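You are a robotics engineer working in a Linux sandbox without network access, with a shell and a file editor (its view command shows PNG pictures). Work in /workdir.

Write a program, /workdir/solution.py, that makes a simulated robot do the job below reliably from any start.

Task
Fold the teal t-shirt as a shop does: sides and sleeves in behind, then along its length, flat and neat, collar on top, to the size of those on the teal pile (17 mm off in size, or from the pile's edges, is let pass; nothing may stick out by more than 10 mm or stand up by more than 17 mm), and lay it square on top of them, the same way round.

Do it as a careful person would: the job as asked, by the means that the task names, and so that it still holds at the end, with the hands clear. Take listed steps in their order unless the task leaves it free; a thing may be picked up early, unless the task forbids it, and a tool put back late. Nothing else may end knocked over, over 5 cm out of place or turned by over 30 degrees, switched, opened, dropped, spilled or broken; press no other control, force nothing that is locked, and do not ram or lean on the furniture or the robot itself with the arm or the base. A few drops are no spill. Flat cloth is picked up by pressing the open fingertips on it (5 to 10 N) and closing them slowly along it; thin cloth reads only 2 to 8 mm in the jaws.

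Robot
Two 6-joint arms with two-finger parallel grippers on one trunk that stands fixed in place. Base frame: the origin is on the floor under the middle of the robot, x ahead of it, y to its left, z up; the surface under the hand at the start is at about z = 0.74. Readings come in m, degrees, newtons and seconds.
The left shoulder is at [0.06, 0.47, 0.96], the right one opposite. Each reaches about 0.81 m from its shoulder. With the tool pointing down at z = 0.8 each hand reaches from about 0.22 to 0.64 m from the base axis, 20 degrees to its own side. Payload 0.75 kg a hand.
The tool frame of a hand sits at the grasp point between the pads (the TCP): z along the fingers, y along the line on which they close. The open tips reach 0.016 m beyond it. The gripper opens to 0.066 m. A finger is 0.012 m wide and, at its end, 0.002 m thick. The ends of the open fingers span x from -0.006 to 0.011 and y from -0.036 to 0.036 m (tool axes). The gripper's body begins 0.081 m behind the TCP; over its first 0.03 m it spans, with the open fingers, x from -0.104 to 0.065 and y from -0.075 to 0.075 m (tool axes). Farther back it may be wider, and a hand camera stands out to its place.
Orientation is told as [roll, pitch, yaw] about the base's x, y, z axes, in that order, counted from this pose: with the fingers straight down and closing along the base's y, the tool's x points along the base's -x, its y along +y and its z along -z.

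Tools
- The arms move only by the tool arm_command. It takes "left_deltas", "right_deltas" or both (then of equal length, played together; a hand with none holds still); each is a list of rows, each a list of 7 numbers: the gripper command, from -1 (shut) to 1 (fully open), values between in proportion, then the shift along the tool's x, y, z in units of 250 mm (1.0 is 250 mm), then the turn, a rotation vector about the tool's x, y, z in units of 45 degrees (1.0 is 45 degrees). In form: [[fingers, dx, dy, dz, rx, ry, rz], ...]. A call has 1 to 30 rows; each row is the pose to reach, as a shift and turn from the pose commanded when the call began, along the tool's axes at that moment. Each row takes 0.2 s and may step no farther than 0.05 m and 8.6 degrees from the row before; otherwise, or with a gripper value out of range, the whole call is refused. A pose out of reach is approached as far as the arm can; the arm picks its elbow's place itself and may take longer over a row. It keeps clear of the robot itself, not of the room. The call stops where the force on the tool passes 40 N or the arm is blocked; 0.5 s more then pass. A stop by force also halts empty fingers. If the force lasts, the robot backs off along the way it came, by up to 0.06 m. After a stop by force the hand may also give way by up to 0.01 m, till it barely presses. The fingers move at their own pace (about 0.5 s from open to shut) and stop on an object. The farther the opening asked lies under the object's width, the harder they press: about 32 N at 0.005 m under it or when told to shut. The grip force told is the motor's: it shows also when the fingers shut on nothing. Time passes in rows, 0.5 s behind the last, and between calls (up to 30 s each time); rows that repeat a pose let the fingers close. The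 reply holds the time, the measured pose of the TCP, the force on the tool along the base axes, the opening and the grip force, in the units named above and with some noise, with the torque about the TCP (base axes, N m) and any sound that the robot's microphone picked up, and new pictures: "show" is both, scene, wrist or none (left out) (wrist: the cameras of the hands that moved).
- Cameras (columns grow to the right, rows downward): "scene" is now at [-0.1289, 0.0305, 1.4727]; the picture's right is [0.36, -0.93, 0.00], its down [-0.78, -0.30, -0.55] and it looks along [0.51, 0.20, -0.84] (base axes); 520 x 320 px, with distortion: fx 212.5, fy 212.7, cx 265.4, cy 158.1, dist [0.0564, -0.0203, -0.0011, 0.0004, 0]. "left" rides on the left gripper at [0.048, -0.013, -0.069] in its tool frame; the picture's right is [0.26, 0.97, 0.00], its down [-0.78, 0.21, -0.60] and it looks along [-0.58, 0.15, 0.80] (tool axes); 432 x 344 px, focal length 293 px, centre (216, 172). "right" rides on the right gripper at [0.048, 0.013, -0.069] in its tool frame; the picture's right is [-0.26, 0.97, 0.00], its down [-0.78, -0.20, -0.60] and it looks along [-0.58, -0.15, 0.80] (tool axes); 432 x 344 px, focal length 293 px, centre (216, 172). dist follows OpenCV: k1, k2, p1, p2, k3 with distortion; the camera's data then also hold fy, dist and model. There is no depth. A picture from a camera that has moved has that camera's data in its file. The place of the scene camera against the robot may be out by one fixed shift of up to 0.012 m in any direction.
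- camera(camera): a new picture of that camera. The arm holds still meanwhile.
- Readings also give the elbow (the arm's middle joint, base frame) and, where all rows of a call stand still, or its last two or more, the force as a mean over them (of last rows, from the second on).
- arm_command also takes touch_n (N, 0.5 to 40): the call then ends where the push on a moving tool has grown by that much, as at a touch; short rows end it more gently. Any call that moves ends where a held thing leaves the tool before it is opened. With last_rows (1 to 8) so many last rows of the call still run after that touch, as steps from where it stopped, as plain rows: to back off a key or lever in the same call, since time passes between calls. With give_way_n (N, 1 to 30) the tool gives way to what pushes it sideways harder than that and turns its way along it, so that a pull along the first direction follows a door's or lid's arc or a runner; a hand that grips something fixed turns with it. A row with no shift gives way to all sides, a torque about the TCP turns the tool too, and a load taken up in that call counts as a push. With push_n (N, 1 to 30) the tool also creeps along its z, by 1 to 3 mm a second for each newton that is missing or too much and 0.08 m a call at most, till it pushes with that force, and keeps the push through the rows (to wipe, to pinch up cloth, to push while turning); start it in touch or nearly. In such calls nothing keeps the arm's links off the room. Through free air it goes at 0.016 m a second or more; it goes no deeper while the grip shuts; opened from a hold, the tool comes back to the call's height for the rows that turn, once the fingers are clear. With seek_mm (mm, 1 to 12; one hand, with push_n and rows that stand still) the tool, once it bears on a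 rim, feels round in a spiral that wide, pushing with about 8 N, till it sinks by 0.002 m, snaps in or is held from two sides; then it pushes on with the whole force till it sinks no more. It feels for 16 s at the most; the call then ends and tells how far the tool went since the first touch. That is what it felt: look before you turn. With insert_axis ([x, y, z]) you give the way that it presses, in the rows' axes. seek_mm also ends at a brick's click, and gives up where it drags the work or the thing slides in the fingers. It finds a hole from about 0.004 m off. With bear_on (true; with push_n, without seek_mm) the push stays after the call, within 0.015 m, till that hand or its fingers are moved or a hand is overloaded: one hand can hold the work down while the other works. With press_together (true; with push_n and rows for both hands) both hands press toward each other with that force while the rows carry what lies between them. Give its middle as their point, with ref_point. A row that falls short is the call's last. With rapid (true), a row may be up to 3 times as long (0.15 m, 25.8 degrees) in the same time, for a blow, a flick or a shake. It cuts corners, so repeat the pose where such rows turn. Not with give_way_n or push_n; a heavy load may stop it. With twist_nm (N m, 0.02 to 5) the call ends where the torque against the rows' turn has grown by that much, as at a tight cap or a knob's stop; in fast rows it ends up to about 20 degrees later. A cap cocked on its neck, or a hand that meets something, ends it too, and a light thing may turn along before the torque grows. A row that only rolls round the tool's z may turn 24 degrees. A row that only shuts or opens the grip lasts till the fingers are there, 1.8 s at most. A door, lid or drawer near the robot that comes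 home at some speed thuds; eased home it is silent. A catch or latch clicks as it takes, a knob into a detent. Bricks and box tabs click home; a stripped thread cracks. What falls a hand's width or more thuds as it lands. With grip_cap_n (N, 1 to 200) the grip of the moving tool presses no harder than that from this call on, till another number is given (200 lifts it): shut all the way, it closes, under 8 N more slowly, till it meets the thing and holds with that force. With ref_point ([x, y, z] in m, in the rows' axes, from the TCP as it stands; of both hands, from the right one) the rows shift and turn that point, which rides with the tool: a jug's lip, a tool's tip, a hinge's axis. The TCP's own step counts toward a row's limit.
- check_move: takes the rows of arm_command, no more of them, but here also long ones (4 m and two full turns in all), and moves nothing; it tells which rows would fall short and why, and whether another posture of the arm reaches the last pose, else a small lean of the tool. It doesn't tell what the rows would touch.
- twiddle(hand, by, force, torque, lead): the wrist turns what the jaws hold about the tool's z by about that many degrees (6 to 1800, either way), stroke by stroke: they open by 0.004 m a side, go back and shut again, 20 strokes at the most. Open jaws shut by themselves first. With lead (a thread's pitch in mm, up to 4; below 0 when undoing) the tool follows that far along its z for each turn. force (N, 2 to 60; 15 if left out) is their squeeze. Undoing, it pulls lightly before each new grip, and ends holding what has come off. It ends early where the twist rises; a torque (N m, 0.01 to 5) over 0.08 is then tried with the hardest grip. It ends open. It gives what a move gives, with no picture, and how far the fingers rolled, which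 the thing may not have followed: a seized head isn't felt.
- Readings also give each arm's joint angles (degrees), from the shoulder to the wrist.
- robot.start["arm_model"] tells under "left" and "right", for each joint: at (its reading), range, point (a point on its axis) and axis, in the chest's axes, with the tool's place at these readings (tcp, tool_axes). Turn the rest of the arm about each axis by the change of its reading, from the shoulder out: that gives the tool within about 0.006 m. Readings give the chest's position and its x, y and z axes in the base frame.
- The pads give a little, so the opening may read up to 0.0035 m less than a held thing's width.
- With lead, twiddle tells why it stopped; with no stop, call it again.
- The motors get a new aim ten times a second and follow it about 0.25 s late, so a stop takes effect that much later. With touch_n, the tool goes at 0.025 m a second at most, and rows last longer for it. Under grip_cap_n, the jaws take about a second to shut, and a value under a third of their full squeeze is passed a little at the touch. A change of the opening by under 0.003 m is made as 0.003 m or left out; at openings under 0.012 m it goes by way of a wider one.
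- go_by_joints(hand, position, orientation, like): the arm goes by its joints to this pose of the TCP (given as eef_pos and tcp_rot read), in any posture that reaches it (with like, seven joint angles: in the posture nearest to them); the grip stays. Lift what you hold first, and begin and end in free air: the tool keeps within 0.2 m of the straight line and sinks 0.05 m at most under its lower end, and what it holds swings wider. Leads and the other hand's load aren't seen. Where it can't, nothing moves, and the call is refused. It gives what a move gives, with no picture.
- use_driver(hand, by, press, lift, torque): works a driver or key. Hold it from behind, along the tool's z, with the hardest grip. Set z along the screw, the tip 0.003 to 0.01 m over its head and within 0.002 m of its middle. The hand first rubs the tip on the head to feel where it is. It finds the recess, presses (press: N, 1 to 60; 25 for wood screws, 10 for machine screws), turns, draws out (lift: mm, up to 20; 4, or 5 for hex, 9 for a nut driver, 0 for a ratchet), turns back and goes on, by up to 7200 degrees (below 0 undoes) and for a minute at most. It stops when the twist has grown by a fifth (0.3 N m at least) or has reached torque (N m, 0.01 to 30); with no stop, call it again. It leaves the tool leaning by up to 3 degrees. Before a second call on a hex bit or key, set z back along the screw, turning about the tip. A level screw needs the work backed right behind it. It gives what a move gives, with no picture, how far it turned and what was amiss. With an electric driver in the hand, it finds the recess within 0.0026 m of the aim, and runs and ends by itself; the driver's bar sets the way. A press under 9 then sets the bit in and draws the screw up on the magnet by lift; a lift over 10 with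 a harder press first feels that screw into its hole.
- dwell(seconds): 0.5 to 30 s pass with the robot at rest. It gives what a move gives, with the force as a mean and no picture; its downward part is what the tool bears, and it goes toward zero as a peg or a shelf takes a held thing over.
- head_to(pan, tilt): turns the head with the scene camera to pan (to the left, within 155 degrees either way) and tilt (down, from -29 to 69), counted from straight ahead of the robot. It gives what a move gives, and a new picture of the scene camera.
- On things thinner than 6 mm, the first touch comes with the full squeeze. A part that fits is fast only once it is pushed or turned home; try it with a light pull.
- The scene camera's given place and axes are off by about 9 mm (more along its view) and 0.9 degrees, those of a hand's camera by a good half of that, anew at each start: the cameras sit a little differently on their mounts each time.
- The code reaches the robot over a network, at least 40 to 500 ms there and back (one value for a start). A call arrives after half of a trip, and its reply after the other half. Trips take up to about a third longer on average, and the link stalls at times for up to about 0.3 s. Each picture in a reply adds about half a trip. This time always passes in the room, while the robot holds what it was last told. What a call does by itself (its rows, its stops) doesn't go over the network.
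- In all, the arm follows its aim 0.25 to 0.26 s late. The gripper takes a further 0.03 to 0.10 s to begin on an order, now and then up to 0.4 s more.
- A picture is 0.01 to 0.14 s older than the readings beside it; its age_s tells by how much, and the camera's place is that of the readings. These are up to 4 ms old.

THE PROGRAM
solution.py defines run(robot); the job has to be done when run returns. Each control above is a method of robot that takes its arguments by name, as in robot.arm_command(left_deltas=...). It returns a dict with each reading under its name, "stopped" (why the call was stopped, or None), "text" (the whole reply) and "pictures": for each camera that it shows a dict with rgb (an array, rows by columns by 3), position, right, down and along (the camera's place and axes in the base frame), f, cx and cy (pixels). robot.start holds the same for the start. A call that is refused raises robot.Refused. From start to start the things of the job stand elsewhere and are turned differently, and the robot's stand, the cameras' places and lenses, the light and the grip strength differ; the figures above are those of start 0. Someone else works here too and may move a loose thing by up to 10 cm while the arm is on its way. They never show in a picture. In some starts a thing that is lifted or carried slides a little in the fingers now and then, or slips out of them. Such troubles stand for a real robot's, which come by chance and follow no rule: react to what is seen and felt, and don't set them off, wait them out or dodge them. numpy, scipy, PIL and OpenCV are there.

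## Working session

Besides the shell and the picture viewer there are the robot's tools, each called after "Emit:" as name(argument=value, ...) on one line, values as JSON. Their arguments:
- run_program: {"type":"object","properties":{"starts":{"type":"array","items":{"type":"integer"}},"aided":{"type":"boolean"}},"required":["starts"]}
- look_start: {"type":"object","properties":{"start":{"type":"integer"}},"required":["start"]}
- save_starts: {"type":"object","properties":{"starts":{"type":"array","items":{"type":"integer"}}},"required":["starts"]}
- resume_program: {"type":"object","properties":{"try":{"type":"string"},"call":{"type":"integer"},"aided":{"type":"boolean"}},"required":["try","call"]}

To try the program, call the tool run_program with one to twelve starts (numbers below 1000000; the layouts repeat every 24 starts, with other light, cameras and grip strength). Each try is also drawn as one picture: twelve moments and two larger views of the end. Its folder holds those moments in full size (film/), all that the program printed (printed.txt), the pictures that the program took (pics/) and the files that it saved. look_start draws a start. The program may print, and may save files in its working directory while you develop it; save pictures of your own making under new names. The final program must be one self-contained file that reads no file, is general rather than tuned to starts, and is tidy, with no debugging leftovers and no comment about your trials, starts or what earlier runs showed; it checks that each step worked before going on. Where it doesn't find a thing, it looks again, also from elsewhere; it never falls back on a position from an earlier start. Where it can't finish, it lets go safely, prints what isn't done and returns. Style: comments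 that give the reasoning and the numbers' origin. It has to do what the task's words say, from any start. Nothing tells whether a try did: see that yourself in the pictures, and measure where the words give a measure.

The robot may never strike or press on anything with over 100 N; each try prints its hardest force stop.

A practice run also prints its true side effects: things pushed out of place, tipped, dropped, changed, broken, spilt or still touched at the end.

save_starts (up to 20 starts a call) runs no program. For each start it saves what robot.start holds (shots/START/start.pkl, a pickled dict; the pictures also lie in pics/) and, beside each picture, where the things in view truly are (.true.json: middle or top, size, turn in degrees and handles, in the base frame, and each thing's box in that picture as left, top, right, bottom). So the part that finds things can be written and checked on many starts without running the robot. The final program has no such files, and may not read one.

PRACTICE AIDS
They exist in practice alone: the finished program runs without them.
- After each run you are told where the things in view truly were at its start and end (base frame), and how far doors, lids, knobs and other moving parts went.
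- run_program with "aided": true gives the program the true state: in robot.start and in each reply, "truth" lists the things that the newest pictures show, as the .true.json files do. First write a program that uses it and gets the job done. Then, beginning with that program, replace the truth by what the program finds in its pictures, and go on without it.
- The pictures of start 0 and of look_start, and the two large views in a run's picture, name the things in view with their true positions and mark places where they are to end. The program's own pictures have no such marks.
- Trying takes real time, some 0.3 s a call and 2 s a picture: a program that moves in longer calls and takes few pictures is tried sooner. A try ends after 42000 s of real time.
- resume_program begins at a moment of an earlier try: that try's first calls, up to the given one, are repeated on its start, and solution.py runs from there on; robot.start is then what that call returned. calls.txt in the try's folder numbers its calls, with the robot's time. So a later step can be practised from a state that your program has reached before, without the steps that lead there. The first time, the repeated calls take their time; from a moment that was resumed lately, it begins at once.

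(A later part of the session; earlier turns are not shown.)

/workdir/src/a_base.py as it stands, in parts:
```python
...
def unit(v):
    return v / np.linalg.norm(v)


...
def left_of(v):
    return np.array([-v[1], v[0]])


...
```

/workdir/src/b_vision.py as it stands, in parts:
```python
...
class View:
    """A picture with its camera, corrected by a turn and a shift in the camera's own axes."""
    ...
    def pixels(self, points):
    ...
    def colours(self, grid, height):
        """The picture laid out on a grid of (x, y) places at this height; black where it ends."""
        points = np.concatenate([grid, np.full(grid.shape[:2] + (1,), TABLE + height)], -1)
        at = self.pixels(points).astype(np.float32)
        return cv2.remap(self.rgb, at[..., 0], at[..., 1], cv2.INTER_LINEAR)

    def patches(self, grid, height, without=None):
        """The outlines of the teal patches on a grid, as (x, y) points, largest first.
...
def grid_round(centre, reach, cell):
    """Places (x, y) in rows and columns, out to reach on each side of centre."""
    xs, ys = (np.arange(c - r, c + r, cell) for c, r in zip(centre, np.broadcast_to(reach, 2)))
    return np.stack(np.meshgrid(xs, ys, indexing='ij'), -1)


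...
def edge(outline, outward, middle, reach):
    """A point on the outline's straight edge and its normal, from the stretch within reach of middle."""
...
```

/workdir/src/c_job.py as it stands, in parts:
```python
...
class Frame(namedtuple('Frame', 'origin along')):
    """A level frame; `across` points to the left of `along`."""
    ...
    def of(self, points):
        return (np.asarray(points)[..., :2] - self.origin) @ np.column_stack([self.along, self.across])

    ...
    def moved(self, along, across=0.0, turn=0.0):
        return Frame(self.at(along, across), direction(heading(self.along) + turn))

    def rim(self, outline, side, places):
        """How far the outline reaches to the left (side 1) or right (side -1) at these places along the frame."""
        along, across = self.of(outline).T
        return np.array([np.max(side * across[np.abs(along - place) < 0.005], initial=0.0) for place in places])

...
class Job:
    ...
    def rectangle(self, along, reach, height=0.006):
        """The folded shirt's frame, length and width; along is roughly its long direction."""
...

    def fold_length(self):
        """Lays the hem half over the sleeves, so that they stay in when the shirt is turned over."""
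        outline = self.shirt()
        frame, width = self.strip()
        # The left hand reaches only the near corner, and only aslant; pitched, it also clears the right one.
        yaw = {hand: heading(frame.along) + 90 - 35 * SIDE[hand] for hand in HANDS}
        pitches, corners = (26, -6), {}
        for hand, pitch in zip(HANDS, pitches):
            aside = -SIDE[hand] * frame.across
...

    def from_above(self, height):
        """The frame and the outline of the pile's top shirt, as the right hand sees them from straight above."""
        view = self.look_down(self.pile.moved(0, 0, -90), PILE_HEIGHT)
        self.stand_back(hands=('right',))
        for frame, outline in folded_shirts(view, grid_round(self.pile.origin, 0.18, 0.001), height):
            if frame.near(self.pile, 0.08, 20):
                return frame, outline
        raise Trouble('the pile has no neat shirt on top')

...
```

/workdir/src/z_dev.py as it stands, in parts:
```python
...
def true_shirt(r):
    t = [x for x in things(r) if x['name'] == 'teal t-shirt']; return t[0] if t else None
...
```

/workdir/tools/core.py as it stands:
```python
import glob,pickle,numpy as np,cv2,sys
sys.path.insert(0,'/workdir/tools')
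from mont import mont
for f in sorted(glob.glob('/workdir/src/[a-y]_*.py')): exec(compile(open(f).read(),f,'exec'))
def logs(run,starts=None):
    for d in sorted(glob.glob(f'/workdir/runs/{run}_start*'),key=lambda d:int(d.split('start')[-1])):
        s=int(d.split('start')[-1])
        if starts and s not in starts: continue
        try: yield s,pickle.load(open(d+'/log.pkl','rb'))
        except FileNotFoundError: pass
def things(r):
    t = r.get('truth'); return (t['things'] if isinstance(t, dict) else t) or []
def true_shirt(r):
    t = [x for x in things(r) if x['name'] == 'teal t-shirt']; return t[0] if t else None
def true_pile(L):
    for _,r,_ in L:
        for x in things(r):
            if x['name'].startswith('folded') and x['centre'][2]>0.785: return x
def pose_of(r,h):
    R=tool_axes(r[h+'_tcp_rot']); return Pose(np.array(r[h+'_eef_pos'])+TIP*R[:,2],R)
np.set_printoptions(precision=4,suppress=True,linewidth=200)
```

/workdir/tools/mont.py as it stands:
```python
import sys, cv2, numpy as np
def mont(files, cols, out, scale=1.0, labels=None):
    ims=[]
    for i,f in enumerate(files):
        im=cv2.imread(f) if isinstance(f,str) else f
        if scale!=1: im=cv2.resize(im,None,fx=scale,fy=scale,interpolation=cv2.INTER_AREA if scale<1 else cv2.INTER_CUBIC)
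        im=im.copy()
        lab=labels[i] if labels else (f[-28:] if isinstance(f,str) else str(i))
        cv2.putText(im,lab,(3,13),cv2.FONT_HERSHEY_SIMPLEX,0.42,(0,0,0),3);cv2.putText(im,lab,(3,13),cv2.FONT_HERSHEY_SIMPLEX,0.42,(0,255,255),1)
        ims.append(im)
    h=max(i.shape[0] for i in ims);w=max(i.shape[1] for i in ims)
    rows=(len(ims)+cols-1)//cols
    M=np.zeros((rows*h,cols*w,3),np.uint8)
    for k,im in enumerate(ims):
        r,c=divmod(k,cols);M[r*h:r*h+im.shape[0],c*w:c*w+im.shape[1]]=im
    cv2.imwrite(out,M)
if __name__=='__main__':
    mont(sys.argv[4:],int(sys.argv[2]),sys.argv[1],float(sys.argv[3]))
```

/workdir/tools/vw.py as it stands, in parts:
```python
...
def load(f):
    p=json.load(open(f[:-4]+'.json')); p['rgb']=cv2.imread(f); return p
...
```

View /tmp/a.png

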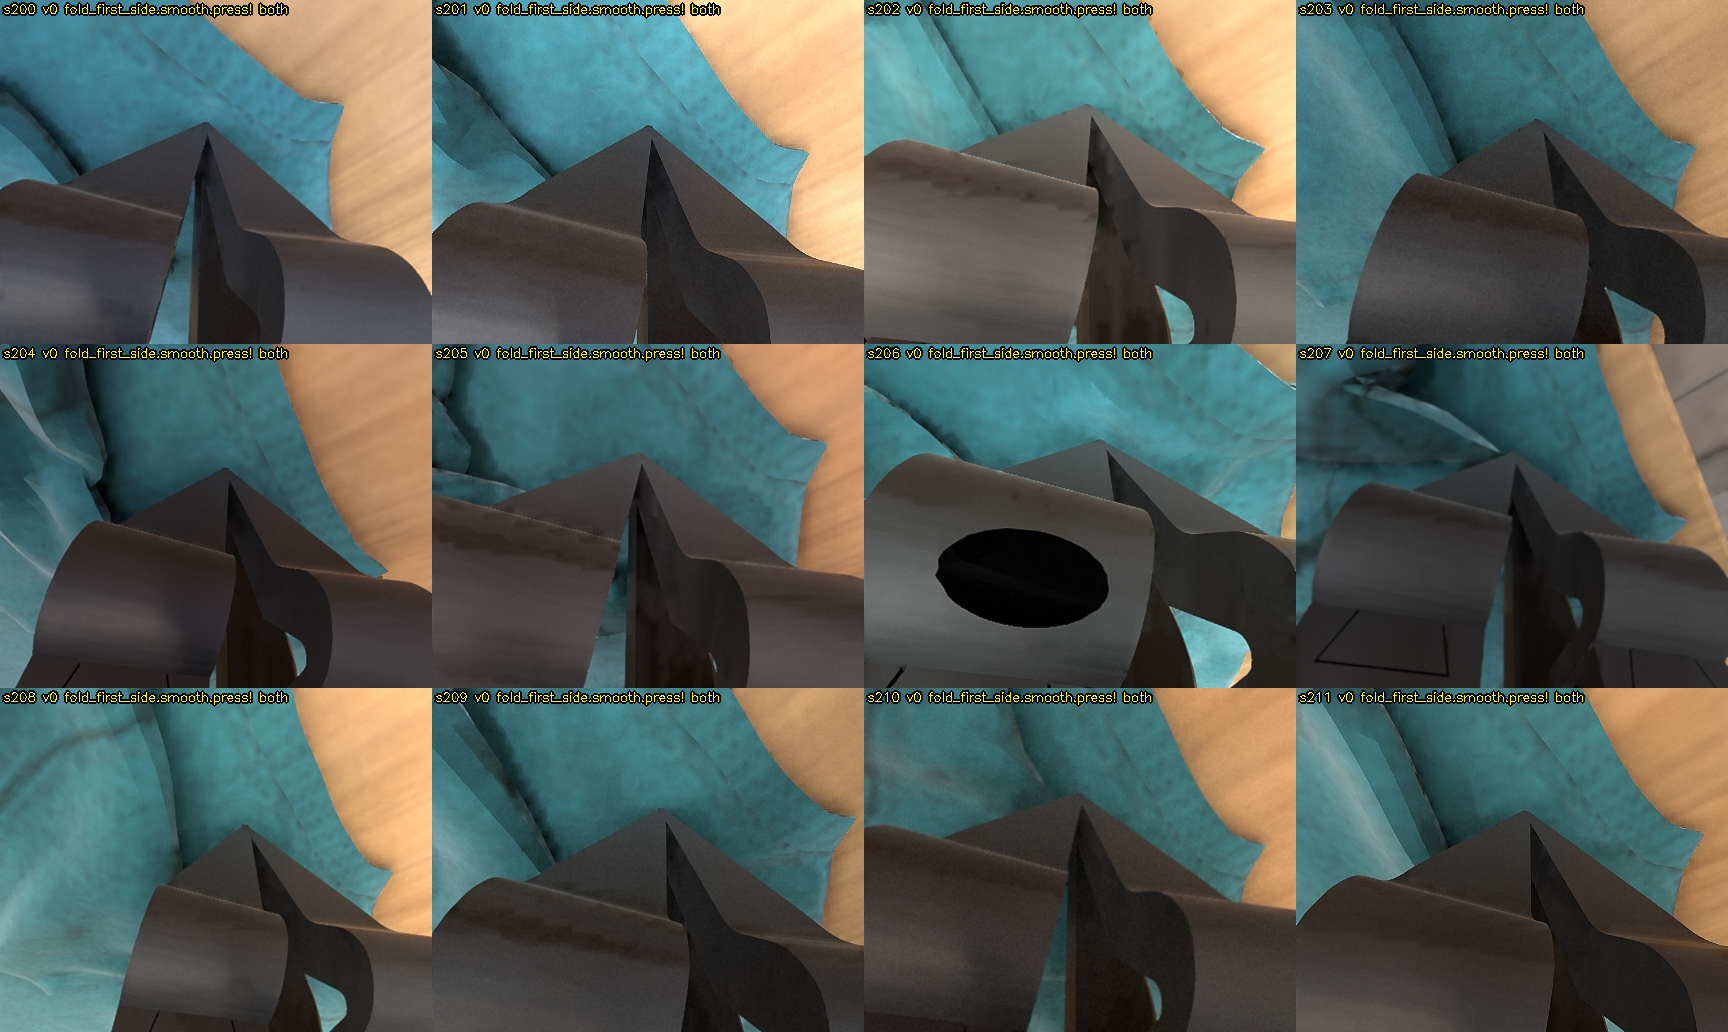

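```bash
cd /workdir && cat tools/u4.py; cat tools/y2.py | head -30
```

```text
exec(open('tools/core.py').read())
import re
ims=[];labs=[]
for run in sys.argv[1].split(','):
  for s,L in logs(run,list(map(int,sys.argv[2].split(','))) if len(sys.argv)>2 else None):
    corr=pickle.load(open(f'/workdir/runs/{run}_start{s}/state.pkl','rb'))[0]
    downs=[i for i,(t,r,_) in enumerate(L) if 'look_down' in t and 'right' in (r.get('pictures') or {})]
    def last(p): 
        k=[i for i,(t,r,_) in enumerate(L) if re.search(p,t)]; k=[i for i in downs if k and i>k[-1]]; return k[0] if k else None
    for name,i,h,sg in (('strip',last('fold_far_side'),0.01,-1),('stage',last(r'(^|\.)stage\.'),0.015,1),('laid',last('turn_onto_pile'),0.075,1)):
        if i is None: continue
        V=View(L[i][1]['pictures']['right'],corr['right']); T=true_shirt(L[i][1]); c=np.array(T['corners'])[:,:2]; m=c.mean(0)
        up=unit(np.array(T['neck'][:2])-m); g=Frame(m,up)
        o=np.concatenate([o for o in V.patches(grid_round(m,0.27,0.001),h) if (np.abs(g.of(o.mean(0)))<(0.12,0.09)).all()])
        if name=='strip': g=g.moved(0.1)
        (l,ln),(r_,rn)=(edge(o,k*g.across,g.origin,0.08) for k in (1,-1)); g=Frame((l+r_)/2,-left_of(unit(ln-rn)))
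        g=g.moved(g.of(o)[:,0].max()); pl=-np.arange(0.04,0.39 if name=='strip' else 0.23,0.03)
        a,b=g.rim(o,1,pl),g.rim(o,-1,pl)
        if name!='laid': a,b=b,a
        print(s,name,'len',round(1000*np.ptp(g.of(o)[:,0])),'W',np.round(1000*(a+b)).astype(int),'near',np.round(1000*b).astype(int))
        u,v=np.meshgrid(np.arange(0.02,-0.27,-0.001),np.arange(0.125,-0.125,-0.001)*(1 if name=='laid' else -1),indexing='ij'); G=g.origin+u[...,None]*g.along+v[...,None]*g.across
        im=np.ascontiguousarray(np.clip(V.colours(G,h)*1.3,0,255).astype(np.uint8)[...,::-1]); cv2.rectangle(im,(30,20),(219,249),(0,255,255),1); ims.append(im); labs.append(f'{s} {name} {round(1000*(T["top_z"]-(0.802 if name=="laid" else 0.74)))}')
mont(ims,min(6,len(ims)),'/tmp/a.png',1.0,labs)
exec(open('tools/core.py').read())
class R:
    def __init__(s,r): s.start=r
def jobat(run,s,r):
    j=Job(R(r)); j.correction,p=pickle.load(open(f'/workdir/runs/{run}_start{s}/state.pkl','rb')); j.pile=Frame(*p); return j
if __name__=='__main__':
 for run in sys.argv[1].split(','):
  for s,L in logs(run):
    k=[i for i,(t,r,_) in enumerate(L) if 'fold_far_side' in t]
    if not k: continue
    pin=[i for i in k if 'pinch!' in L[i][0]][-1]; car=[i for i in k if 'carry' in L[i][0]][-1]; end=k[-1]
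    j=jobat(run,s,L[pin][1]); _,f=j.near_fold_frame(); tips={h:f.of(j.arms.tip(h)) for h in HANDS}
    T=true_shirt(L[pin][1]); oc=np.array(T['own_corners'])
    far=lambda a:a[np.argmax(a[:,0])]
    tc,th=f.of(far(oc[2:])),f.of(far(oc[:2]))
    out=[]
    for i in (car,end):
        o=jobat(run,s,L[i][1]).shirt(0.008); pl=np.array([-0.12,-0.06,0,0.06,0.12,0.18])
        a,c=f.of(o).T
        W=[np.ptp(c[np.abs(a-p)<0.005]) if (np.abs(a-p)<0.005).any() else 0 for p in pl]; N=np.min(c[np.abs(a)<0.005])
        out.append((np.round(1000*np.array(W)).astype(int).tolist(),round(1000*N)))
    j2=jobat(run,s,L[car][1]); oc2=np.array(true_shirt(L[car][1])['own_corners']); ic=2+np.argmax(oc[2:,0]); ih=np.argmax(oc[:2,0])
    oc3=np.array(true_shirt(L[end][1])['own_corners'])
    mm=lambda v:round(1000*v)
    print(run,s,*out,'| tip/true at pinch',mm(tips['left'][1]),mm(tc[1]),mm(tips['right'][1]),mm(th[1]),'| at end',mm(f.of(j2.arms.tip('left'))[1]),mm(f.of(oc2[ic])[1]),mm(f.of(oc3[ic])[1]),'/',mm(f.of(j2.arms.tip('right'))[1]),mm(f.of(oc2[ih])[1]),mm(f.of(oc3[ih])[1]))
```

```bash
cd /workdir && python3 tools/y2.py 086; cat > tools/z5.py <<'E'
exec(open('tools/y2.py').read().split("if __name__")[0])
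import re
mm=lambda v:np.round(1000*np.asarray(v)).astype(int)
ims=[];labs=[]
for run in sys.argv[1].split(','):
  for s,L in logs(run,list(map(int,sys.argv[2].split(','))) if len(sys.argv)>2 else None):
    corr=pickle.load(open(f'/workdir/runs/{run}_start{s}/state.pkl','rb'))[0]
    downs=[i for i,(t,r,_) in enumerate(L) if 'look_down' in t and 'right' in (r.get('pictures') or {})]
    def lastk(p): 
        k=[i for i,(t,r,_) in enumerate(L) if re.search(p,t)]; return k[-1] if k else None
    def after(p):
        k=lastk(p); k=[i for i in downs if k and i>k]; return k[0] if k else None
    if after('turn_onto_pile') is None: continue
    for name,i,h,cam in (('strip',lastk('fold_far_side'),0.01,'scene'),('fold',lastk('fold_length'),0.015,'scene'),('stage',after(r'(^|\.)stage\.'),0.015,'right'),('laid',after('turn_onto_pile'),0.075,'right')):
        if i is None or (name=='stage' and 'from_above' in L[i][0]): continue
        V=View(L[i][1]['pictures'][cam],corr[cam]); T=true_shirt(L[i][1]); c=np.array(T['corners'])[:,:2]; m=c.mean(0)
        up=unit(np.array(T['neck'][:2])-m); g=Frame(m,up)
        o=np.concatenate([o for o in V.patches(grid_round(m,0.27,0.001),h) if (np.abs(g.of(o.mean(0)))<(0.12,0.09)).all()])
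        if name=='strip': g=g.moved(0.1)
        (l,ln),(r_,rn)=(edge(o,k*g.across,g.origin,0.08) for k in (1,-1)); g=Frame((l+r_)/2,-left_of(unit(ln-rn)))
        g=g.moved(g.of(o)[:,0].max()); pl=-np.arange(0.04,0.39 if name=='strip' else 0.23,0.03)
        a,b=g.rim(o,1,pl),g.rim(o,-1,pl)
        if name!='laid': a,b=b,a
        oc=np.array(T['own_corners']); sg=(1 if name=='laid' else -1); q=Frame(np.array(T['neck'][:2]),g.along).of(oc)*(1,sg)
        print(s,f'{name:5s}','len',round(1000*np.ptp(g.of(o)[:,0])),'W',mm(a+b)[:7],'hems',mm(q[:2]).tolist(),'cuffs',mm(q[2:]).tolist())
        u,v=np.meshgrid(np.arange(0.02,-0.27,-0.0012),np.arange(0.125,-0.125,-0.0012)*sg,indexing='ij'); G=g.origin+u[...,None]*g.along+v[...,None]*g.across
        im=np.ascontiguousarray(np.clip(V.colours(G,h)*1.3,0,255).astype(np.uint8)[...,::-1]); cv2.rectangle(im,(25,17),(183,208),(0,255,255),1); ims.append(im); labs.append(f'{s} {name} {round(1000*(T["top_z"]-(0.802 if name=="laid" else 0.74)))}')
mont(ims,min(8,len(ims)),'/tmp/a.png',1.0,labs)
E
python3 tools/z5.py 086
```

```text
086 200 ([168, 166, 160, 152, 150, 60], -9) ([174, 172, 166, 160, 154, 148], -9) | tip/true at pinch 294 290 222 225 | at end 29 36 40 / 77 77 77
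086 201 ([0, 164, 164, 164, 158, 156], -2) ([174, 166, 166, 164, 156, 144], -4) | tip/true at pinch 314 308 207 206 | at end 12 16 18 / 96 95 83
086 202 ([0, 168, 174, 164, 154, 150], -24) ([174, 170, 174, 166, 158, 156], -24) | tip/true at pinch 317 306 228 228 | at end 7 24 25 / 70 70 54
086 203 ([172, 168, 164, 166, 160, 150], -2) ([174, 170, 166, 166, 160, 156], -2) | tip/true at pinch 324 320 215 218 | at end 24 28 19 / 107 107 91
086 204 ([108, 162, 166, 164, 160, 130], -3) ([170, 164, 168, 166, 162, 154], -3) | tip/true at pinch 317 319 223 223 | at end 35 36 22 / 104 104 95
086 205 ([29, 123, 172, 174, 175, 157], -4) ([181, 179, 177, 173, 175, 161], -4) | tip/true at pinch 311 305 213 213 | at end 48 59 58 / 118 119 103
086 206 ([0, 100, 164, 164, 160, 138], -5) ([168, 166, 168, 170, 162, 152], -5) | tip/true at pinch 306 302 217 217 | at end 15 17 23 / 80 82 74
086 208 ([162, 164, 166, 168, 160, 88], -3) ([168, 166, 166, 166, 164, 154], -3) | tip/true at pinch 320 316 220 222 | at end 17 17 16 / 91 92 75
086 209 ([28, 168, 165, 167, 165, 152], -3) ([173, 172, 168, 169, 167, 158], -4) | tip/true at pinch 324 319 215 216 | at end 23 24 24 / 105 102 90
086 210 ([35, 133, 99, 175, 173, 169], -1) ([183, 175, 175, 177, 175, 169], -1) | tip/true at pinch 312 311 188 188 | at end 50 55 55 / 143 142 127
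086 211 ([168, 164, 166, 166, 162, 132], -3) ([168, 164, 166, 168, 166, 160], -3) | tip/true at pinch 319 317 221 223 | at end 27 29 22 / 99 105 100
200 strip len 439 W [170 170 172 173 169 166 164] hems [[-384, 47], [-424, 20]] cuffs [[-110, 54], [-77, -8]]
200 fold  len 217 W [180 177 186 186 186 187  99] hems [[2, 54], [24, -12]] cuffs [[-111, 49], [-76, -10]]
200 stage len 224 W [173 180 187 190 189 186 164] hems [[4, 54], [25, -12]] cuffs [[-112, 42], [-77, -13]]
200 laid  len 235 W [181 191 192 193 187 179 179] hems [[-33, 75], [-29, -25]] cuffs [[-117, 55], [-69, -5]]
201 strip len 442 W [167 172 172 168 164 162 164] hems [[-417, -1], [-401, -44]] cuffs [[-69, 62], [-98, -62]]
201 fold  len 217 W [167 173 178 179 179 181  79] hems [[14, 14], [3, -24]] cuffs [[-70, 60], [-92, -63]]
201 stage len 217 W [173 171 174 176 174 170  99] hems [[18, 16], [2, -23]] cuffs [[-65, 64], [-95, -58]]
201 laid  len 221 W [182 180 177 171 169 167 145] hems [[11, 52], [-29, -43]] cuffs [[-50, 60], [-83, -57]]
202 strip len 430 W [170 172 171 170 169 173 173] hems [[-414, -9], [-391, -30]] cuffs [[-72, 19], [-123, -51]]
202 fold  len 216 W [178 178 180 183 185 186  76] hems [[15, 2], [10, -28]] cuffs [[-70, 22], [-110, -51]]
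202 stage len 216 W [171 169 170 174 177 180  72] hems [[17, 3], [11, -27]] cuffs [[-69, 21], [-110, -54]]
202 laid  len 222 W [186 187 183 177 172 170 153] hems [[2, 25], [-21, -64]] cuffs [[-62, 28], [-104, -53]]
203 strip len 434 W [176 175 172 169 166 166 165] hems [[-416, 13], [-409, -8]] cuffs [[-86, 56], [-83, -66]]
203 fold  len 221 W [182 178 179 182 179 183 122] hems [[7, 19], [4, -12]] cuffs [[-87, 53], [-75, -69]]
203 stage len 216 W [175 178 177 181 181 178  27] hems [[10, 20], [3, -14]] cuffs [[-81, 62], [-82, -62]]
203 laid  len 233 W [209 211 203 194 184 178 165] hems [[-8, 90], [-20, -67]] cuffs [[-67, 61], [-60, -41]]
204 strip len 430 W [167 172 169 165 161 167 168] hems [[-410, -8], [-408, -34]] cuffs [[-67, 49], [-86, -70]]
204 fold  len 212 W [167 176 185 186 186 183   0] hems [[6, 0], [-21, -70]] cuffs [[-67, 50], [-75, -72]]
204 stage len 220 W [178 178 177 182 185 181 166] hems [[9, 2], [-29, -71]] cuffs [[-63, 52], [-81, -68]]
204 laid  len 227 W [203 200 197 192 187 185 172] hems [[1, 75], [-42, -89]] cuffs [[-55, 44], [-73, -57]]
205 strip len 432 W [169 177 178 179 175 174 173] hems [[-415, 25], [-402, -12]] cuffs [[-76, 65], [-113, -27]]
205 fold  len 216 W [166 182 184 190 192 193  85] hems [[-4, 34], [-12, -22]] cuffs [[-78, 67], [-103, -31]]
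205 stage len 219 W [182 184 188 191 191 189 170] hems [[2, 37], [-15, -23]] cuffs [[-74, 71], [-105, -24]]
205 laid  len 229 W [193 203 197 190 186 183 179] hems [[-14, 80], [-17, -66]] cuffs [[-64, 66], [-98, -28]]
206 strip len 437 W [154 163 165 165 162 164 169] hems [[-405, -16], [-404, -57]] cuffs [[-98, 22], [-115, -60]]
206 fold  len 215 W [164 172 178 183 184 180  46] hems [[-8, -4], [-25, -34]] cuffs [[-99, 18], [-106, -61]]
206 stage len 219 W [178 177 175 180 185 183 159] hems [[-7, -1], [-27, -34]] cuffs [[-99, 21], [-109, -58]]
206 laid  len 235 W [176 178 175 174 170 169 165] hems [[-33, 17], [-23, -58]] cuffs [[-81, 24], [-92, -65]]
208 strip len 437 W [165 165 166 166 164 165 165] hems [[-411, -15], [-412, -38]] cuffs [[-88, 51], [-100, -70]]
208 fold  len 216 W [173 173 173 178 179 179  79] hems [[-6, -1], [-4, -29]] cuffs [[-90, 51], [-96, -72]]
208 stage len 213 W [166 168 170 176 177 174   0] hems [[-3, 1], [-5, -29]] cuffs [[-87, 55], [-100, -67]]
208 laid  len 229 W [185 189 187 178 173 168 165] hems [[-28, 30], [-34, -79]] cuffs [[-73, 44], [-94, -64]]
209 strip len 431 W [170 173 172 170 167 166 166] hems [[-413, 7], [-407, -18]] cuffs [[-103, 44], [-91, -64]]
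209 fold  len 214 W [177 176 182 188 185 185   0] hems [[0, 8], [-1, -18]] cuffs [[-105, 39], [-80, -67]]
209 stage len 212 W [178 176 176 178 181 179   0] hems [[2, 9], [-2, -20]] cuffs [[-103, 41], [-84, -65]]
209 laid  len 226 W [190 200 192 187 181 178 166] hems [[-7, 55], [-31, -63]] cuffs [[-79, 38], [-77, -56]]
210 strip len 444 W [181 180 180 176 171 171 173] hems [[-430, 38], [-392, -23]] cuffs [[-75, 46], [-114, -37]]
210 fold  len 223 W [186 186 196 199 196 194 169] hems [[24, 57], [2, -38]] cuffs [[-76, 45], [-112, -39]]
210 stage len 229 W [191 198 198 199 198 193 182] hems [[29, 61], [3, -39]] cuffs [[-75, 43], [-112, -39]]
210 laid  len 221 W [224 214 209 205 199 190 172] hems [[-14, 103], [-3, -96]] cuffs [[-42, 47], [-106, -37]]
211 strip len 431 W [166 168 166 164 163 164 165] hems [[-416, 14], [-413, -17]] cuffs [[-78, 70], [-91, -64]]
211 fold  len 220 W [180 177 183 185 186 185 104] hems [[-3, 25], [4, -29]] cuffs [[-78, 69], [-87, -66]]
211 stage len 232 W [190 189 192 193 192 189 182] hems [[3, 26], [1, -29]] cuffs [[-69, 76], [-94, -57]]
211 laid  len 243 W [184 202 203 194 185 182 179] hems [[-19, 29], [-29, -64]] cuffs [[-67, 57], [-75, -65]]
```

View /tmp/a.png

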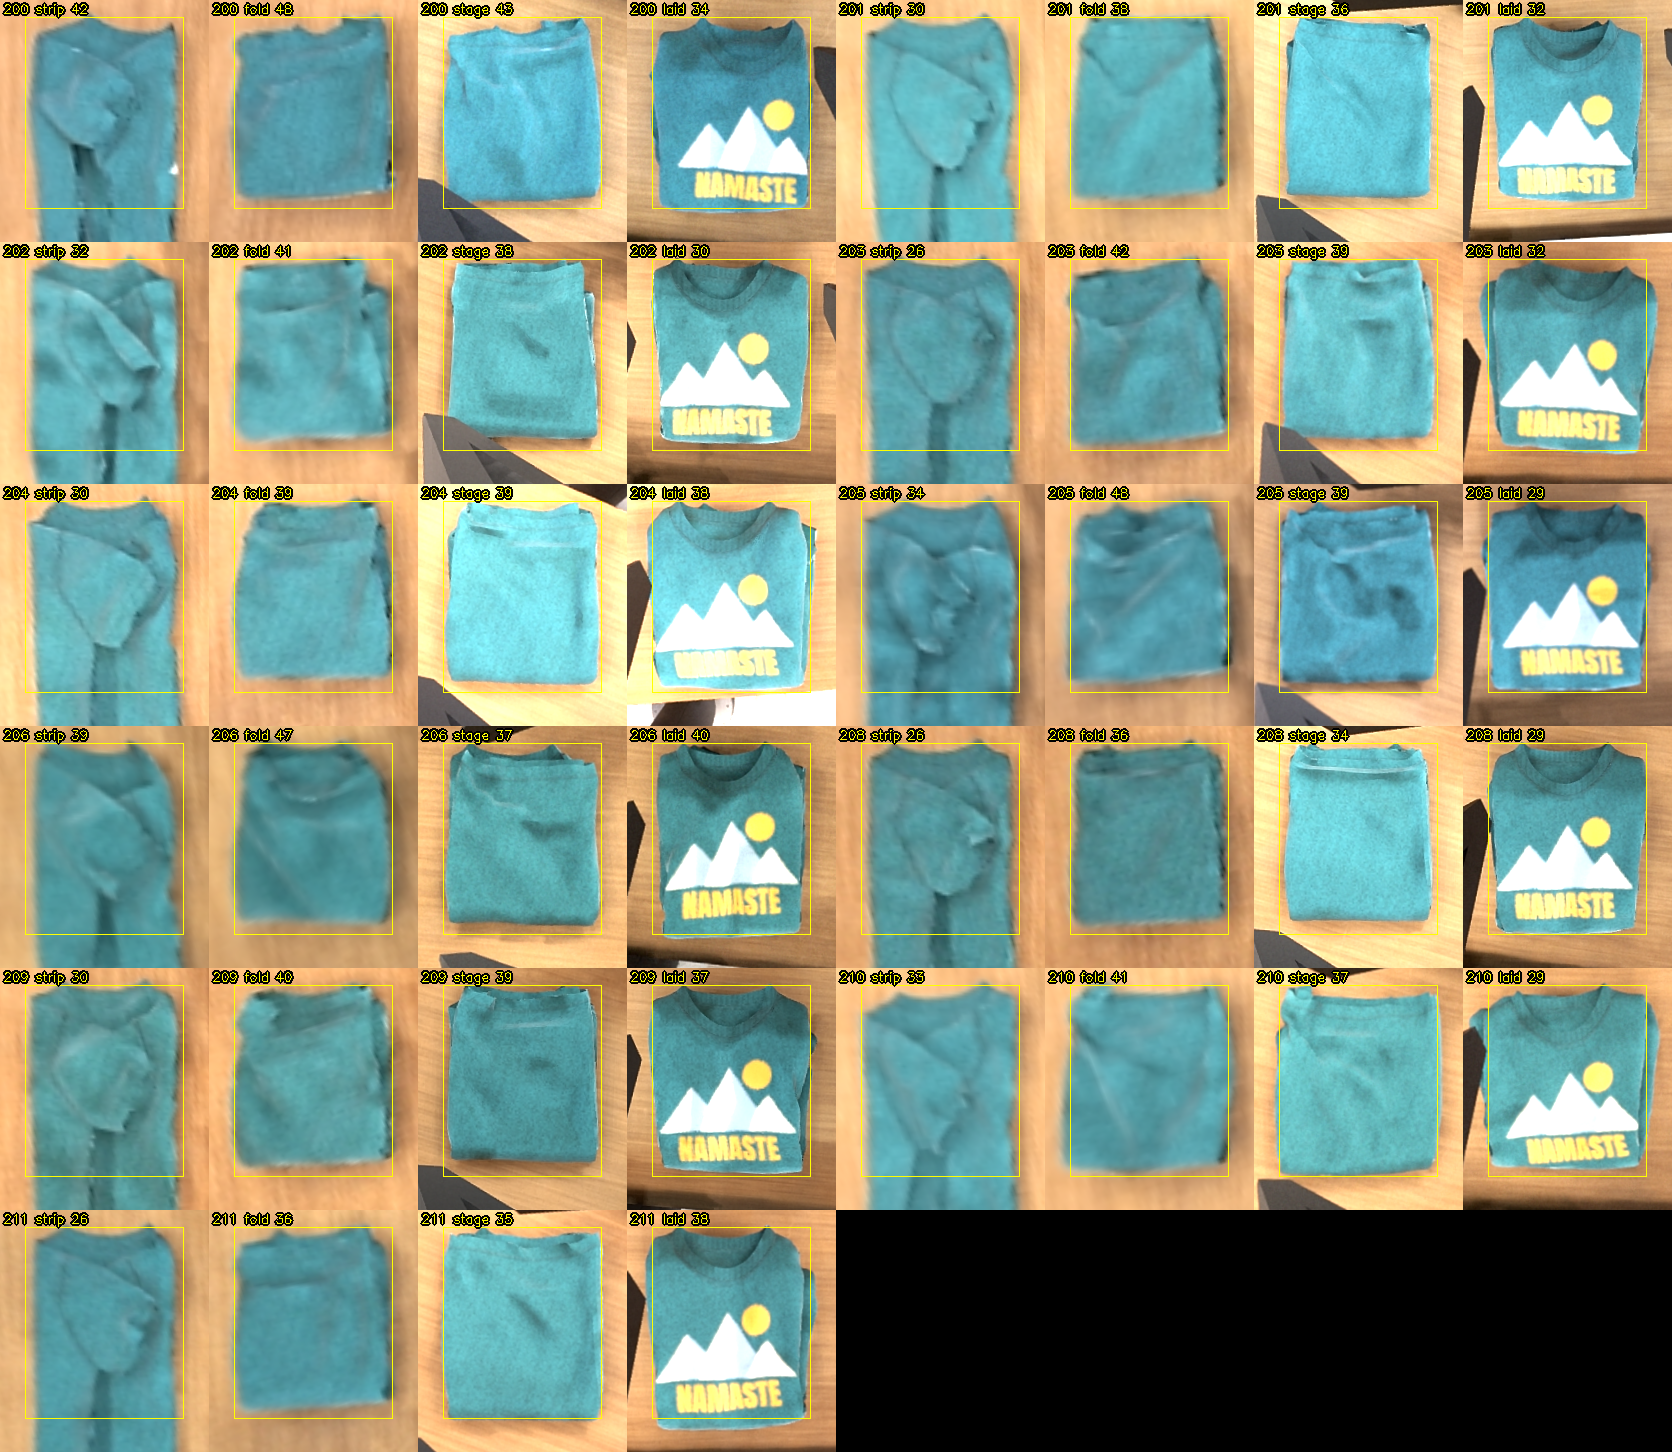

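```bash
cd /workdir && cat > tools/z6.py <<'E'
exec(open('tools/core.py').read())
for run in sys.argv[1].split(','):
  for s,L in logs(run):
    out=[]
    for t,r,c in L:
        T=true_shirt(r)
        if T and ('.pat' in t or 'turn_onto_pile.let_go' in t or (t.startswith('lay_on_pile right'))): out.append(round(1000*(T['top_z']-0.802)))
    T=true_shirt(L[-1][1])
    print(run,s,out,'end',T and round(1000*(T['top_z']-0.802)))
E
python3 tools/z6.py 084,086; grep -A3 "\.pat right" runs/086_start206/log.txt | grep tip | cut -c1-150; sed -n 1,60p tools/dry.py
```

```text
084 184 [] end -30
084 185 [] end -32
084 186 [40, 40, 40, 37, 37, 38, 33, 33, 33, 32, 32, 32, 33, 33, 33, 31, 30, 30, 30] end 30
084 187 [37, 37, 37, 36, 36, 35, 35, 35, 35, 35, 34, 34, 35, 34, 34, 34, 33, 33, 33] end 33
084 192 [39, 39, 39, 38, 38, 35, 33, 33, 33, 33, 32, 32, 32, 32, 32, 32, 33, 33, 33] end 33
084 193 [36, 36, 35, 34, 34, 32, 32, 32, 32, 32, 32, 32, 32, 30, 30, 29, 29, 29, 29] end 30
084 194 [40, 40, 37, 36, 36, 36, 36, 36, 36, 36, 37, 33, 33, 32, 32, 32, 32, 32, 31] end 31
084 195 [] end -34
084 196 [36, 36, 36, 34, 33, 32, 30, 30, 30, 30, 29, 29, 29, 29, 31, 31, 31, 31, 31] end 31
084 197 [] end -38
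084 198 [] end -26
084 199 [] end -36
086 200 [42, 42, 41, 41, 40, 38, 34, 34, 34, 34, 34] end 34
086 201 [40, 40, 39, 39, 33, 33, 33, 33, 32, 32, 32] end 33
086 202 [36, 36, 35, 34, 33, 33, 33, 32, 30, 30, 30] end 31
086 203 [38, 38, 38, 36, 36, 36, 36, 35, 32, 32, 32] end 32
086 204 [39, 39, 39, 39, 38, 38, 38, 38, 38, 38, 38] end 37
086 205 [33, 33, 33, 32, 32, 32, 31, 31, 28, 29, 29] end 28
086 206 [43, 43, 43, 43, 42, 42, 41, 41, 41, 40, 40] end 40
086 207 [] end -35
086 208 [34, 34, 34, 33, 33, 33, 33, 32, 32, 29, 29] end 29
086 209 [42, 42, 41, 42, 37, 37, 38, 38, 38, 37, 37] end 35
086 210 [35, 35, 35, 35, 35, 35, 36, 35, 35, 29, 29] end 30
086 211 [38, 38, 39, 39, 39, 39, 39, 39, 39, 38, 38] end 40
     right tip [0.4465, -0.1397, 0.8979] [-1.1, 0.8, 4.9] err [-3, -6, -4] F [-1.4, -2.1, -0.5] gap 0.0655  
     right tip [0.4453, -0.14, 0.8537] [-1.8, 2.0, 4.7] err [-4, -7, -18] F [-0.4, -0.1, -1.4] gap 0.0655  
     right tip [0.451, -0.2161, 0.8564] [-1.3, 2.1, 4.7] err [-4, -3, -16] F [0.0, 0.2, -0.9] gap 0.0655  
     right tip [0.4015, -0.2233, 0.8606] [-1.3, 1.9, 4.6] err [-4, -6, -11] F [0.3, 0.3, -1.3] gap 0.0655  
     right tip [0.3962, -0.1423, 0.8555] [-1.8, 1.8, 4.8] err [-3, -5, -16] F [-1.1, -0.1, -0.3] gap 0.0655  
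     right tip [0.3362, -0.1489, 0.8575] [-1.8, 1.5, 4.8] err [-3, -7, -14] F [-0.6, -0.2, -1.0] gap 0.0655  
     right tip [0.339, -0.226, 0.8616] [-1.4, 1.6, 4.8] err [-7, -4, -10] F [-0.9, -0.7, -1.2] gap 0.0655  
     right tip [0.2861, -0.2323, 0.8631] [-1.4, 1.3, 4.8] err [-3, -6, -9] F [0.2, -0.3, -0.3] gap 0.0655  
     right tip [0.2809, -0.1536, 0.8611] [-1.8, 1.2, 4.7] err [-2, -8, -11] F [0.3, -0.1, -0.6] gap 0.0655  
# dry run of the later steps with made-up perception; flags joint limits and hand-hand clearance
import sys; sys.path.insert(0,'tools')
exec(open('tools/core.py').read())
import inspect,re,os
exec(re.match(r'P=.*',open(f'exp/{sys.argv[1]}.py').read()).group(0))
say=lambda *a:None; tell=say; short=str
if len(sys.argv)>2:
  for s,L in logs('043',[0]):
    for t,r,c in L[-3:]+L[5:7]:
        for h in HANDS: p=pose_of(r,h); print(np.round(posture(h,p.tip,p.axes),2),r[h+'_joint angles'])
def cloud(p):
    pts=[(x,y,z) for x in (-0.104,-0.05,0,0.065) for y in (-0.075,0,0.075) for z in (-0.081,-0.111) if not (abs(y)>0 and x<-0.06)]+[(0.065,0,-0.056)]+[(0,0,z) for z in (-0.15,-0.2)]
    return p.tip-TIP*p.axes[:,2]+np.array(pts)@p.axes.T
def inside(q,p):
    l=(q-(p.tip-TIP*p.axes[:,2]))@p.axes
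    e=np.maximum(np.array([-0.05,-0.075,-0.2])-l,l-np.array([0.065,0.075,-0.081])); return (np.linalg.norm(np.maximum(e,0),axis=1)+np.minimum(e.max(1),0)).min()
class Mock:
    def __init__(s):
        s.start=dict(pickle.load(open('shots/0/start.pkl','rb'))); s.r=dict(s.start); s.worst={}
    def arm_command(s,show=None,**kw):
        f=inspect.currentframe().f_back; rows=f.f_locals['rows']; first,last=f.f_locals['first'],f.f_locals['last']; names=[]
        while f.f_back: names.append(f.f_code.co_name); f=f.f_back
        tag='.'.join(n for n in names[::-1] if n not in('move','go'))
        w=s.worst.setdefault(tag,dict(slack=1,j7=0,bend=180,gap=1,near=1,low=1))
        now={h:pose_of(s.r,h) for h in HANDS}
        for i in range(first+1,last+1):
            for h in rows:
                p=rows[h][i]; now[h]=p; sp,d,b,t=posture(h,p.tip,p.axes)
                w['slack']=min(w['slack'],slack(h,p.tip,p.axes)); w['j7']=max(w['j7'],abs(t)); w['bend']=min(w['bend'],b)
                w['near']=min(w['near'],np.linalg.norm((p.tip-SHOULDER[h])[:2])); w['low']=min(w['low'],cloud(p)[:,2].min()-TABLE)
            g=min(inside(cloud(now['left']),now['right']),inside(cloud(now['right']),now['left'])); w['gap']=min(w['gap'],g)
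            if os.environ.get('V') and re.search(os.environ['V'],tag) and s.v and i%2==0: print(tag[-14:],*[f"{h[0]} {np.round(now[h].tip,3)} z{np.round(now[h].axes[:2,2],2)} {np.round(posture(h,now[h].tip,now[h].axes)[2:])}" for h in HANDS],round(g,3))
        for h in rows:
            p=rows[h][last]; s.r[h+'_eef_pos']=p.tip-TIP*p.axes[:,2]; s.r[h+'_tcp_rot']=Rotation.from_matrix(p.axes@np.diag([-1.,1,-1])).as_euler('xyz',degrees=True)
            s.r[h+'_finger_gap']=max(p.gap,0.003)
        s.r.update(stopped=None,text=''); return dict(s.r)
def poly(f,pts):
    pts=np.array([f.at(*p) for p in pts]); return np.concatenate([np.linspace(a,b,int(np.linalg.norm(a-b)/0.002)+1) for a,b in zip(pts,np.roll(pts,-1,0))])
def go(home,psi,dy=0):
    j=Job(M); j.pile=j.home=home; j.stand_back(); j.corner_close_up=lambda h,c:c.place
    f=Frame(np.array([0.335,0.13+dy]),direction(psi))
    out=[poly(f,[(0,0.05),(0.03,0.16),(0.095,0.245),(0.17,0.2),(0.15,0.1625),(0.44,0.1625),(0.44,-0.095),(0.02,-0.095),(0,-0.05)])]
    j.shirt=lambda *a:out[0]
    st={'pile':home,'pkg':None}
    def slide(way,height,*a,**k):
        st['pile' if height>0.05 else 'pkg']=way[-1]; return Job.slide(j,way,height,*a,**k)
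    j.slide=slide
    def folded(height,near=None):
        if height<0.03: return Frame(st['pkg'].at(0.015,0),st['pkg'].along)
        fr=inspect.currentframe().f_back.f_back
        if 'end' in fr.f_locals and fr.f_code.co_name=='shove': st['pile']=fr.f_locals['end']
        return st['pile']
    j.folded=folded
    j.make_room(); j.fold_far_side()
    out[0]=poly(f,[(0,0.05),(0.02,0.09),(0.44,0.075),(0.44,-0.095),(0.02,-0.095),(0,-0.05)])
    carry=j.carry
    def c2(*a,**k):
        carry(*a,**k); out[0]=poly(f,[(0.05,0.09),(0.24-P['back'],0.075),(0.24-P['back'],-0.095),(0.05,-0.095)])
    j.carry=c2; st['pkg']=j.fold_length(); j.carry=carry
    j.stage(st['pkg'].origin); j.fetch_pile(); j.tow_onto_pile()
```

```bash
cd /workdir && cat > tools/z7.py <<'E'
# close views of the pile with the laid shirt from the scene camera at the end of the pats, and from the hand during them
exec(open('tools/core.py').read())
ims=[];labs=[]
for run in sys.argv[1].split(','):
  for s,L in logs(run,list(map(int,sys.argv[2].split(','))) if len(sys.argv)>2 else None):
    k=[i for i,(t,r,_) in enumerate(L) if 'pat.stand_back' in t]
    if not k: continue
    for i in (k[-1],len(L)-1):
        while 'scene' not in (L[i][1].get('pictures') or {}): i-=1
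        r=L[i][1]; V=View(r['pictures']['scene']); T=true_shirt(r); u,v=V.pixels(np.array(T['centre'])).astype(int)
        im=cv2.getRectSubPix(np.ascontiguousarray(r['pictures']['scene']['rgb'][...,::-1]),(90,80),(int(u),int(v)+5))
        ims.append(cv2.resize(im,None,fx=3.5,fy=3.5,interpolation=cv2.INTER_CUBIC)); labs.append(f"{s} top {round(1000*(T['top_z']-0.802))}")
mont(ims,6,'/tmp/a.png',1.0,labs)
E
python3 tools/z7.py 086
```

```text
(no output)
```

View /tmp/a.png

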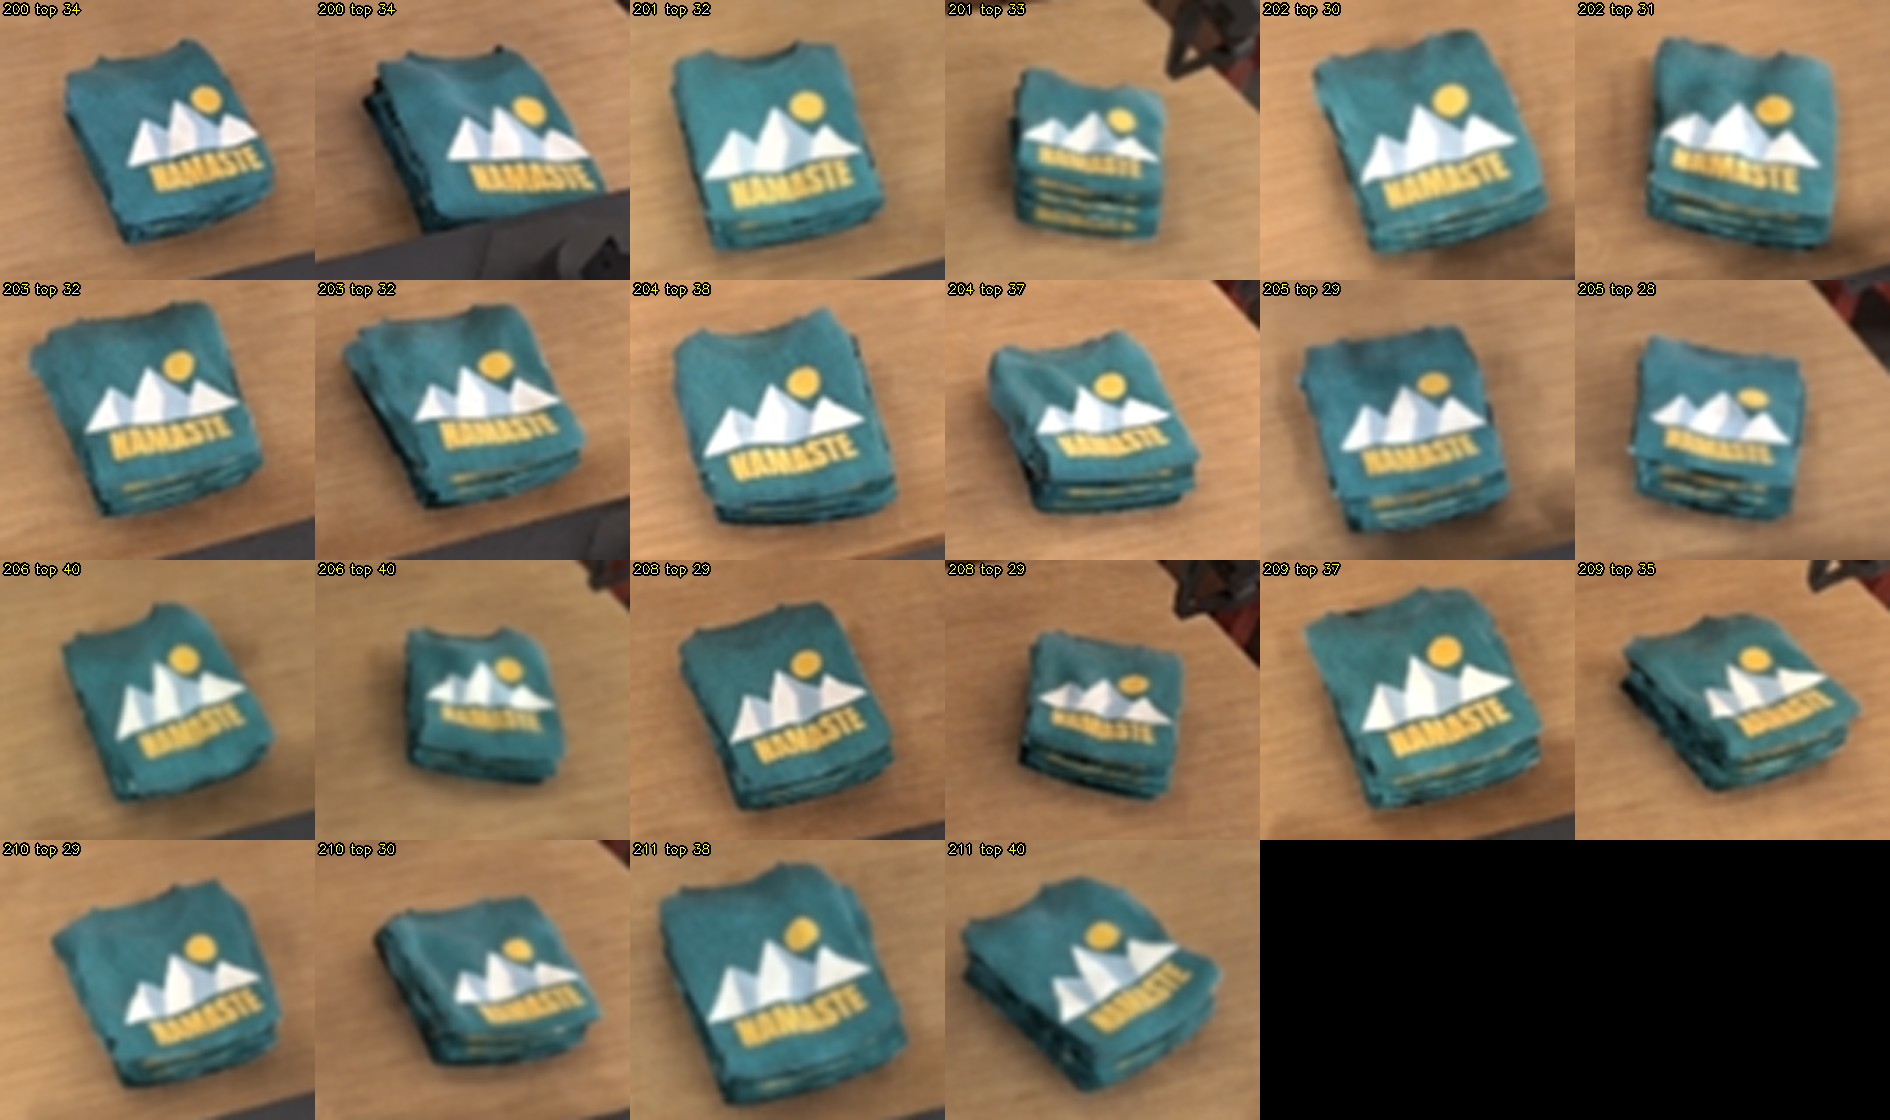

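```bash
cd /workdir && ls src exp | tail -8 && grep -n "0.388\|0.715\|STRIP = \|NEAR_FOLD = \|LAY = " src/c_job.py | cut -c1-150; echo; grep -E "HOME|PLAN|SLABS|MISHAP|folded ->" runs/086_start200/log.txt | tail -42 | cut -c1-260
```

```text
src:
a_base.py
b_vision.py
c_job.py
c_job_v024.bak
c_job_v036.bak
z_dev.py
9:NEAR_FOLD = 0.09, 0.085         # from the shirt's middle
10:STRIP = 0.166, 0.153            # from the near fold to the far one
14:LAY = 0.033, 0.003, 1.5
419:        self.carry(hanging(0.5, 0.01, 0.51, 45, 0.04), hanging(0.71, 0.02, 0.49, 70, 0.04), hanging(0.715, 0.02, 0.46, 70, 0.04), step=0.04)
469:        goal = Frame(np.array([0.388, 0.36]), direction(-92))

  > folded -> F(0.315,-0.501,19.1)
HOME F(0.315,-0.501,19.1)
SLABS start [(0.325, -0.515, 20.0), (0.331, -0.522, 21.0), (0.335, -0.512, 18.0)]
  > folded -> F(0.315,-0.501,19.1)
  > folded -> F(0.315,-0.501,19.1)
  > half_folded -> False
  > folded -> F(0.315,-0.501,19.1)
  > half_folded -> False
  > folded -> F(0.315,-0.501,19.2)
  > half_folded -> True
  > folded -> F(0.315,-0.501,19.1)
  > folded -> F(0.315,-0.501,19.2)
  > folded -> F(0.315,-0.501,19.2)
  > folded -> F(0.328,-0.431,18.9)
  > folded -> F(0.341,-0.361,19.1)
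  > folded -> F(0.355,-0.292,19.4)
  > folded -> F(0.371,-0.223,19.9)
  > folded -> F(0.377,-0.188,20.4)
  > folded -> F(0.375,-0.196,8.4)
  > folded -> F(0.372,-0.195,4.6)
SLABS fetched [(0.375, -0.203, 5.0), (0.384, -0.205, 8.0)]
  > folded -> F(0.372,-0.195,4.6)
SLABS pat [(0.375, -0.203, 5.0), (0.384, -0.205, 8.0)]
SLABS slid [(0.375, -0.203, 5.0), (0.384, -0.205, 8.0)]
  > folded -> F(0.384,-0.216,-3.0)
PLAN F(0.372,-0.195,4.6) 0.038 [(-90, 0.14, -26, 'F(0.351,-0.333,-21.4)'), (-90, np.float64(0.172), 26, 'F(0.326,-0.503,4.6)')]
  > folded -> F(0.342,-0.341,-37.2)
PLAN F(0.344,-0.317,-29.6) 0.047 [(-90, np.float64(0.186), 26, 'F(0.291,-0.495,-3.6)')]
  > folded -> F(0.294,-0.513,-16.3)
PLAN F(0.288,-0.490,-8.8) 0.048 []
MISHAP return_pile the pile is not back in its place
  > folded -> F(0.294,-0.513,-16.3)
PLAN F(0.288,-0.490,-8.7) 0.048 []
MISHAP return_pile the pile is not back in its place
```

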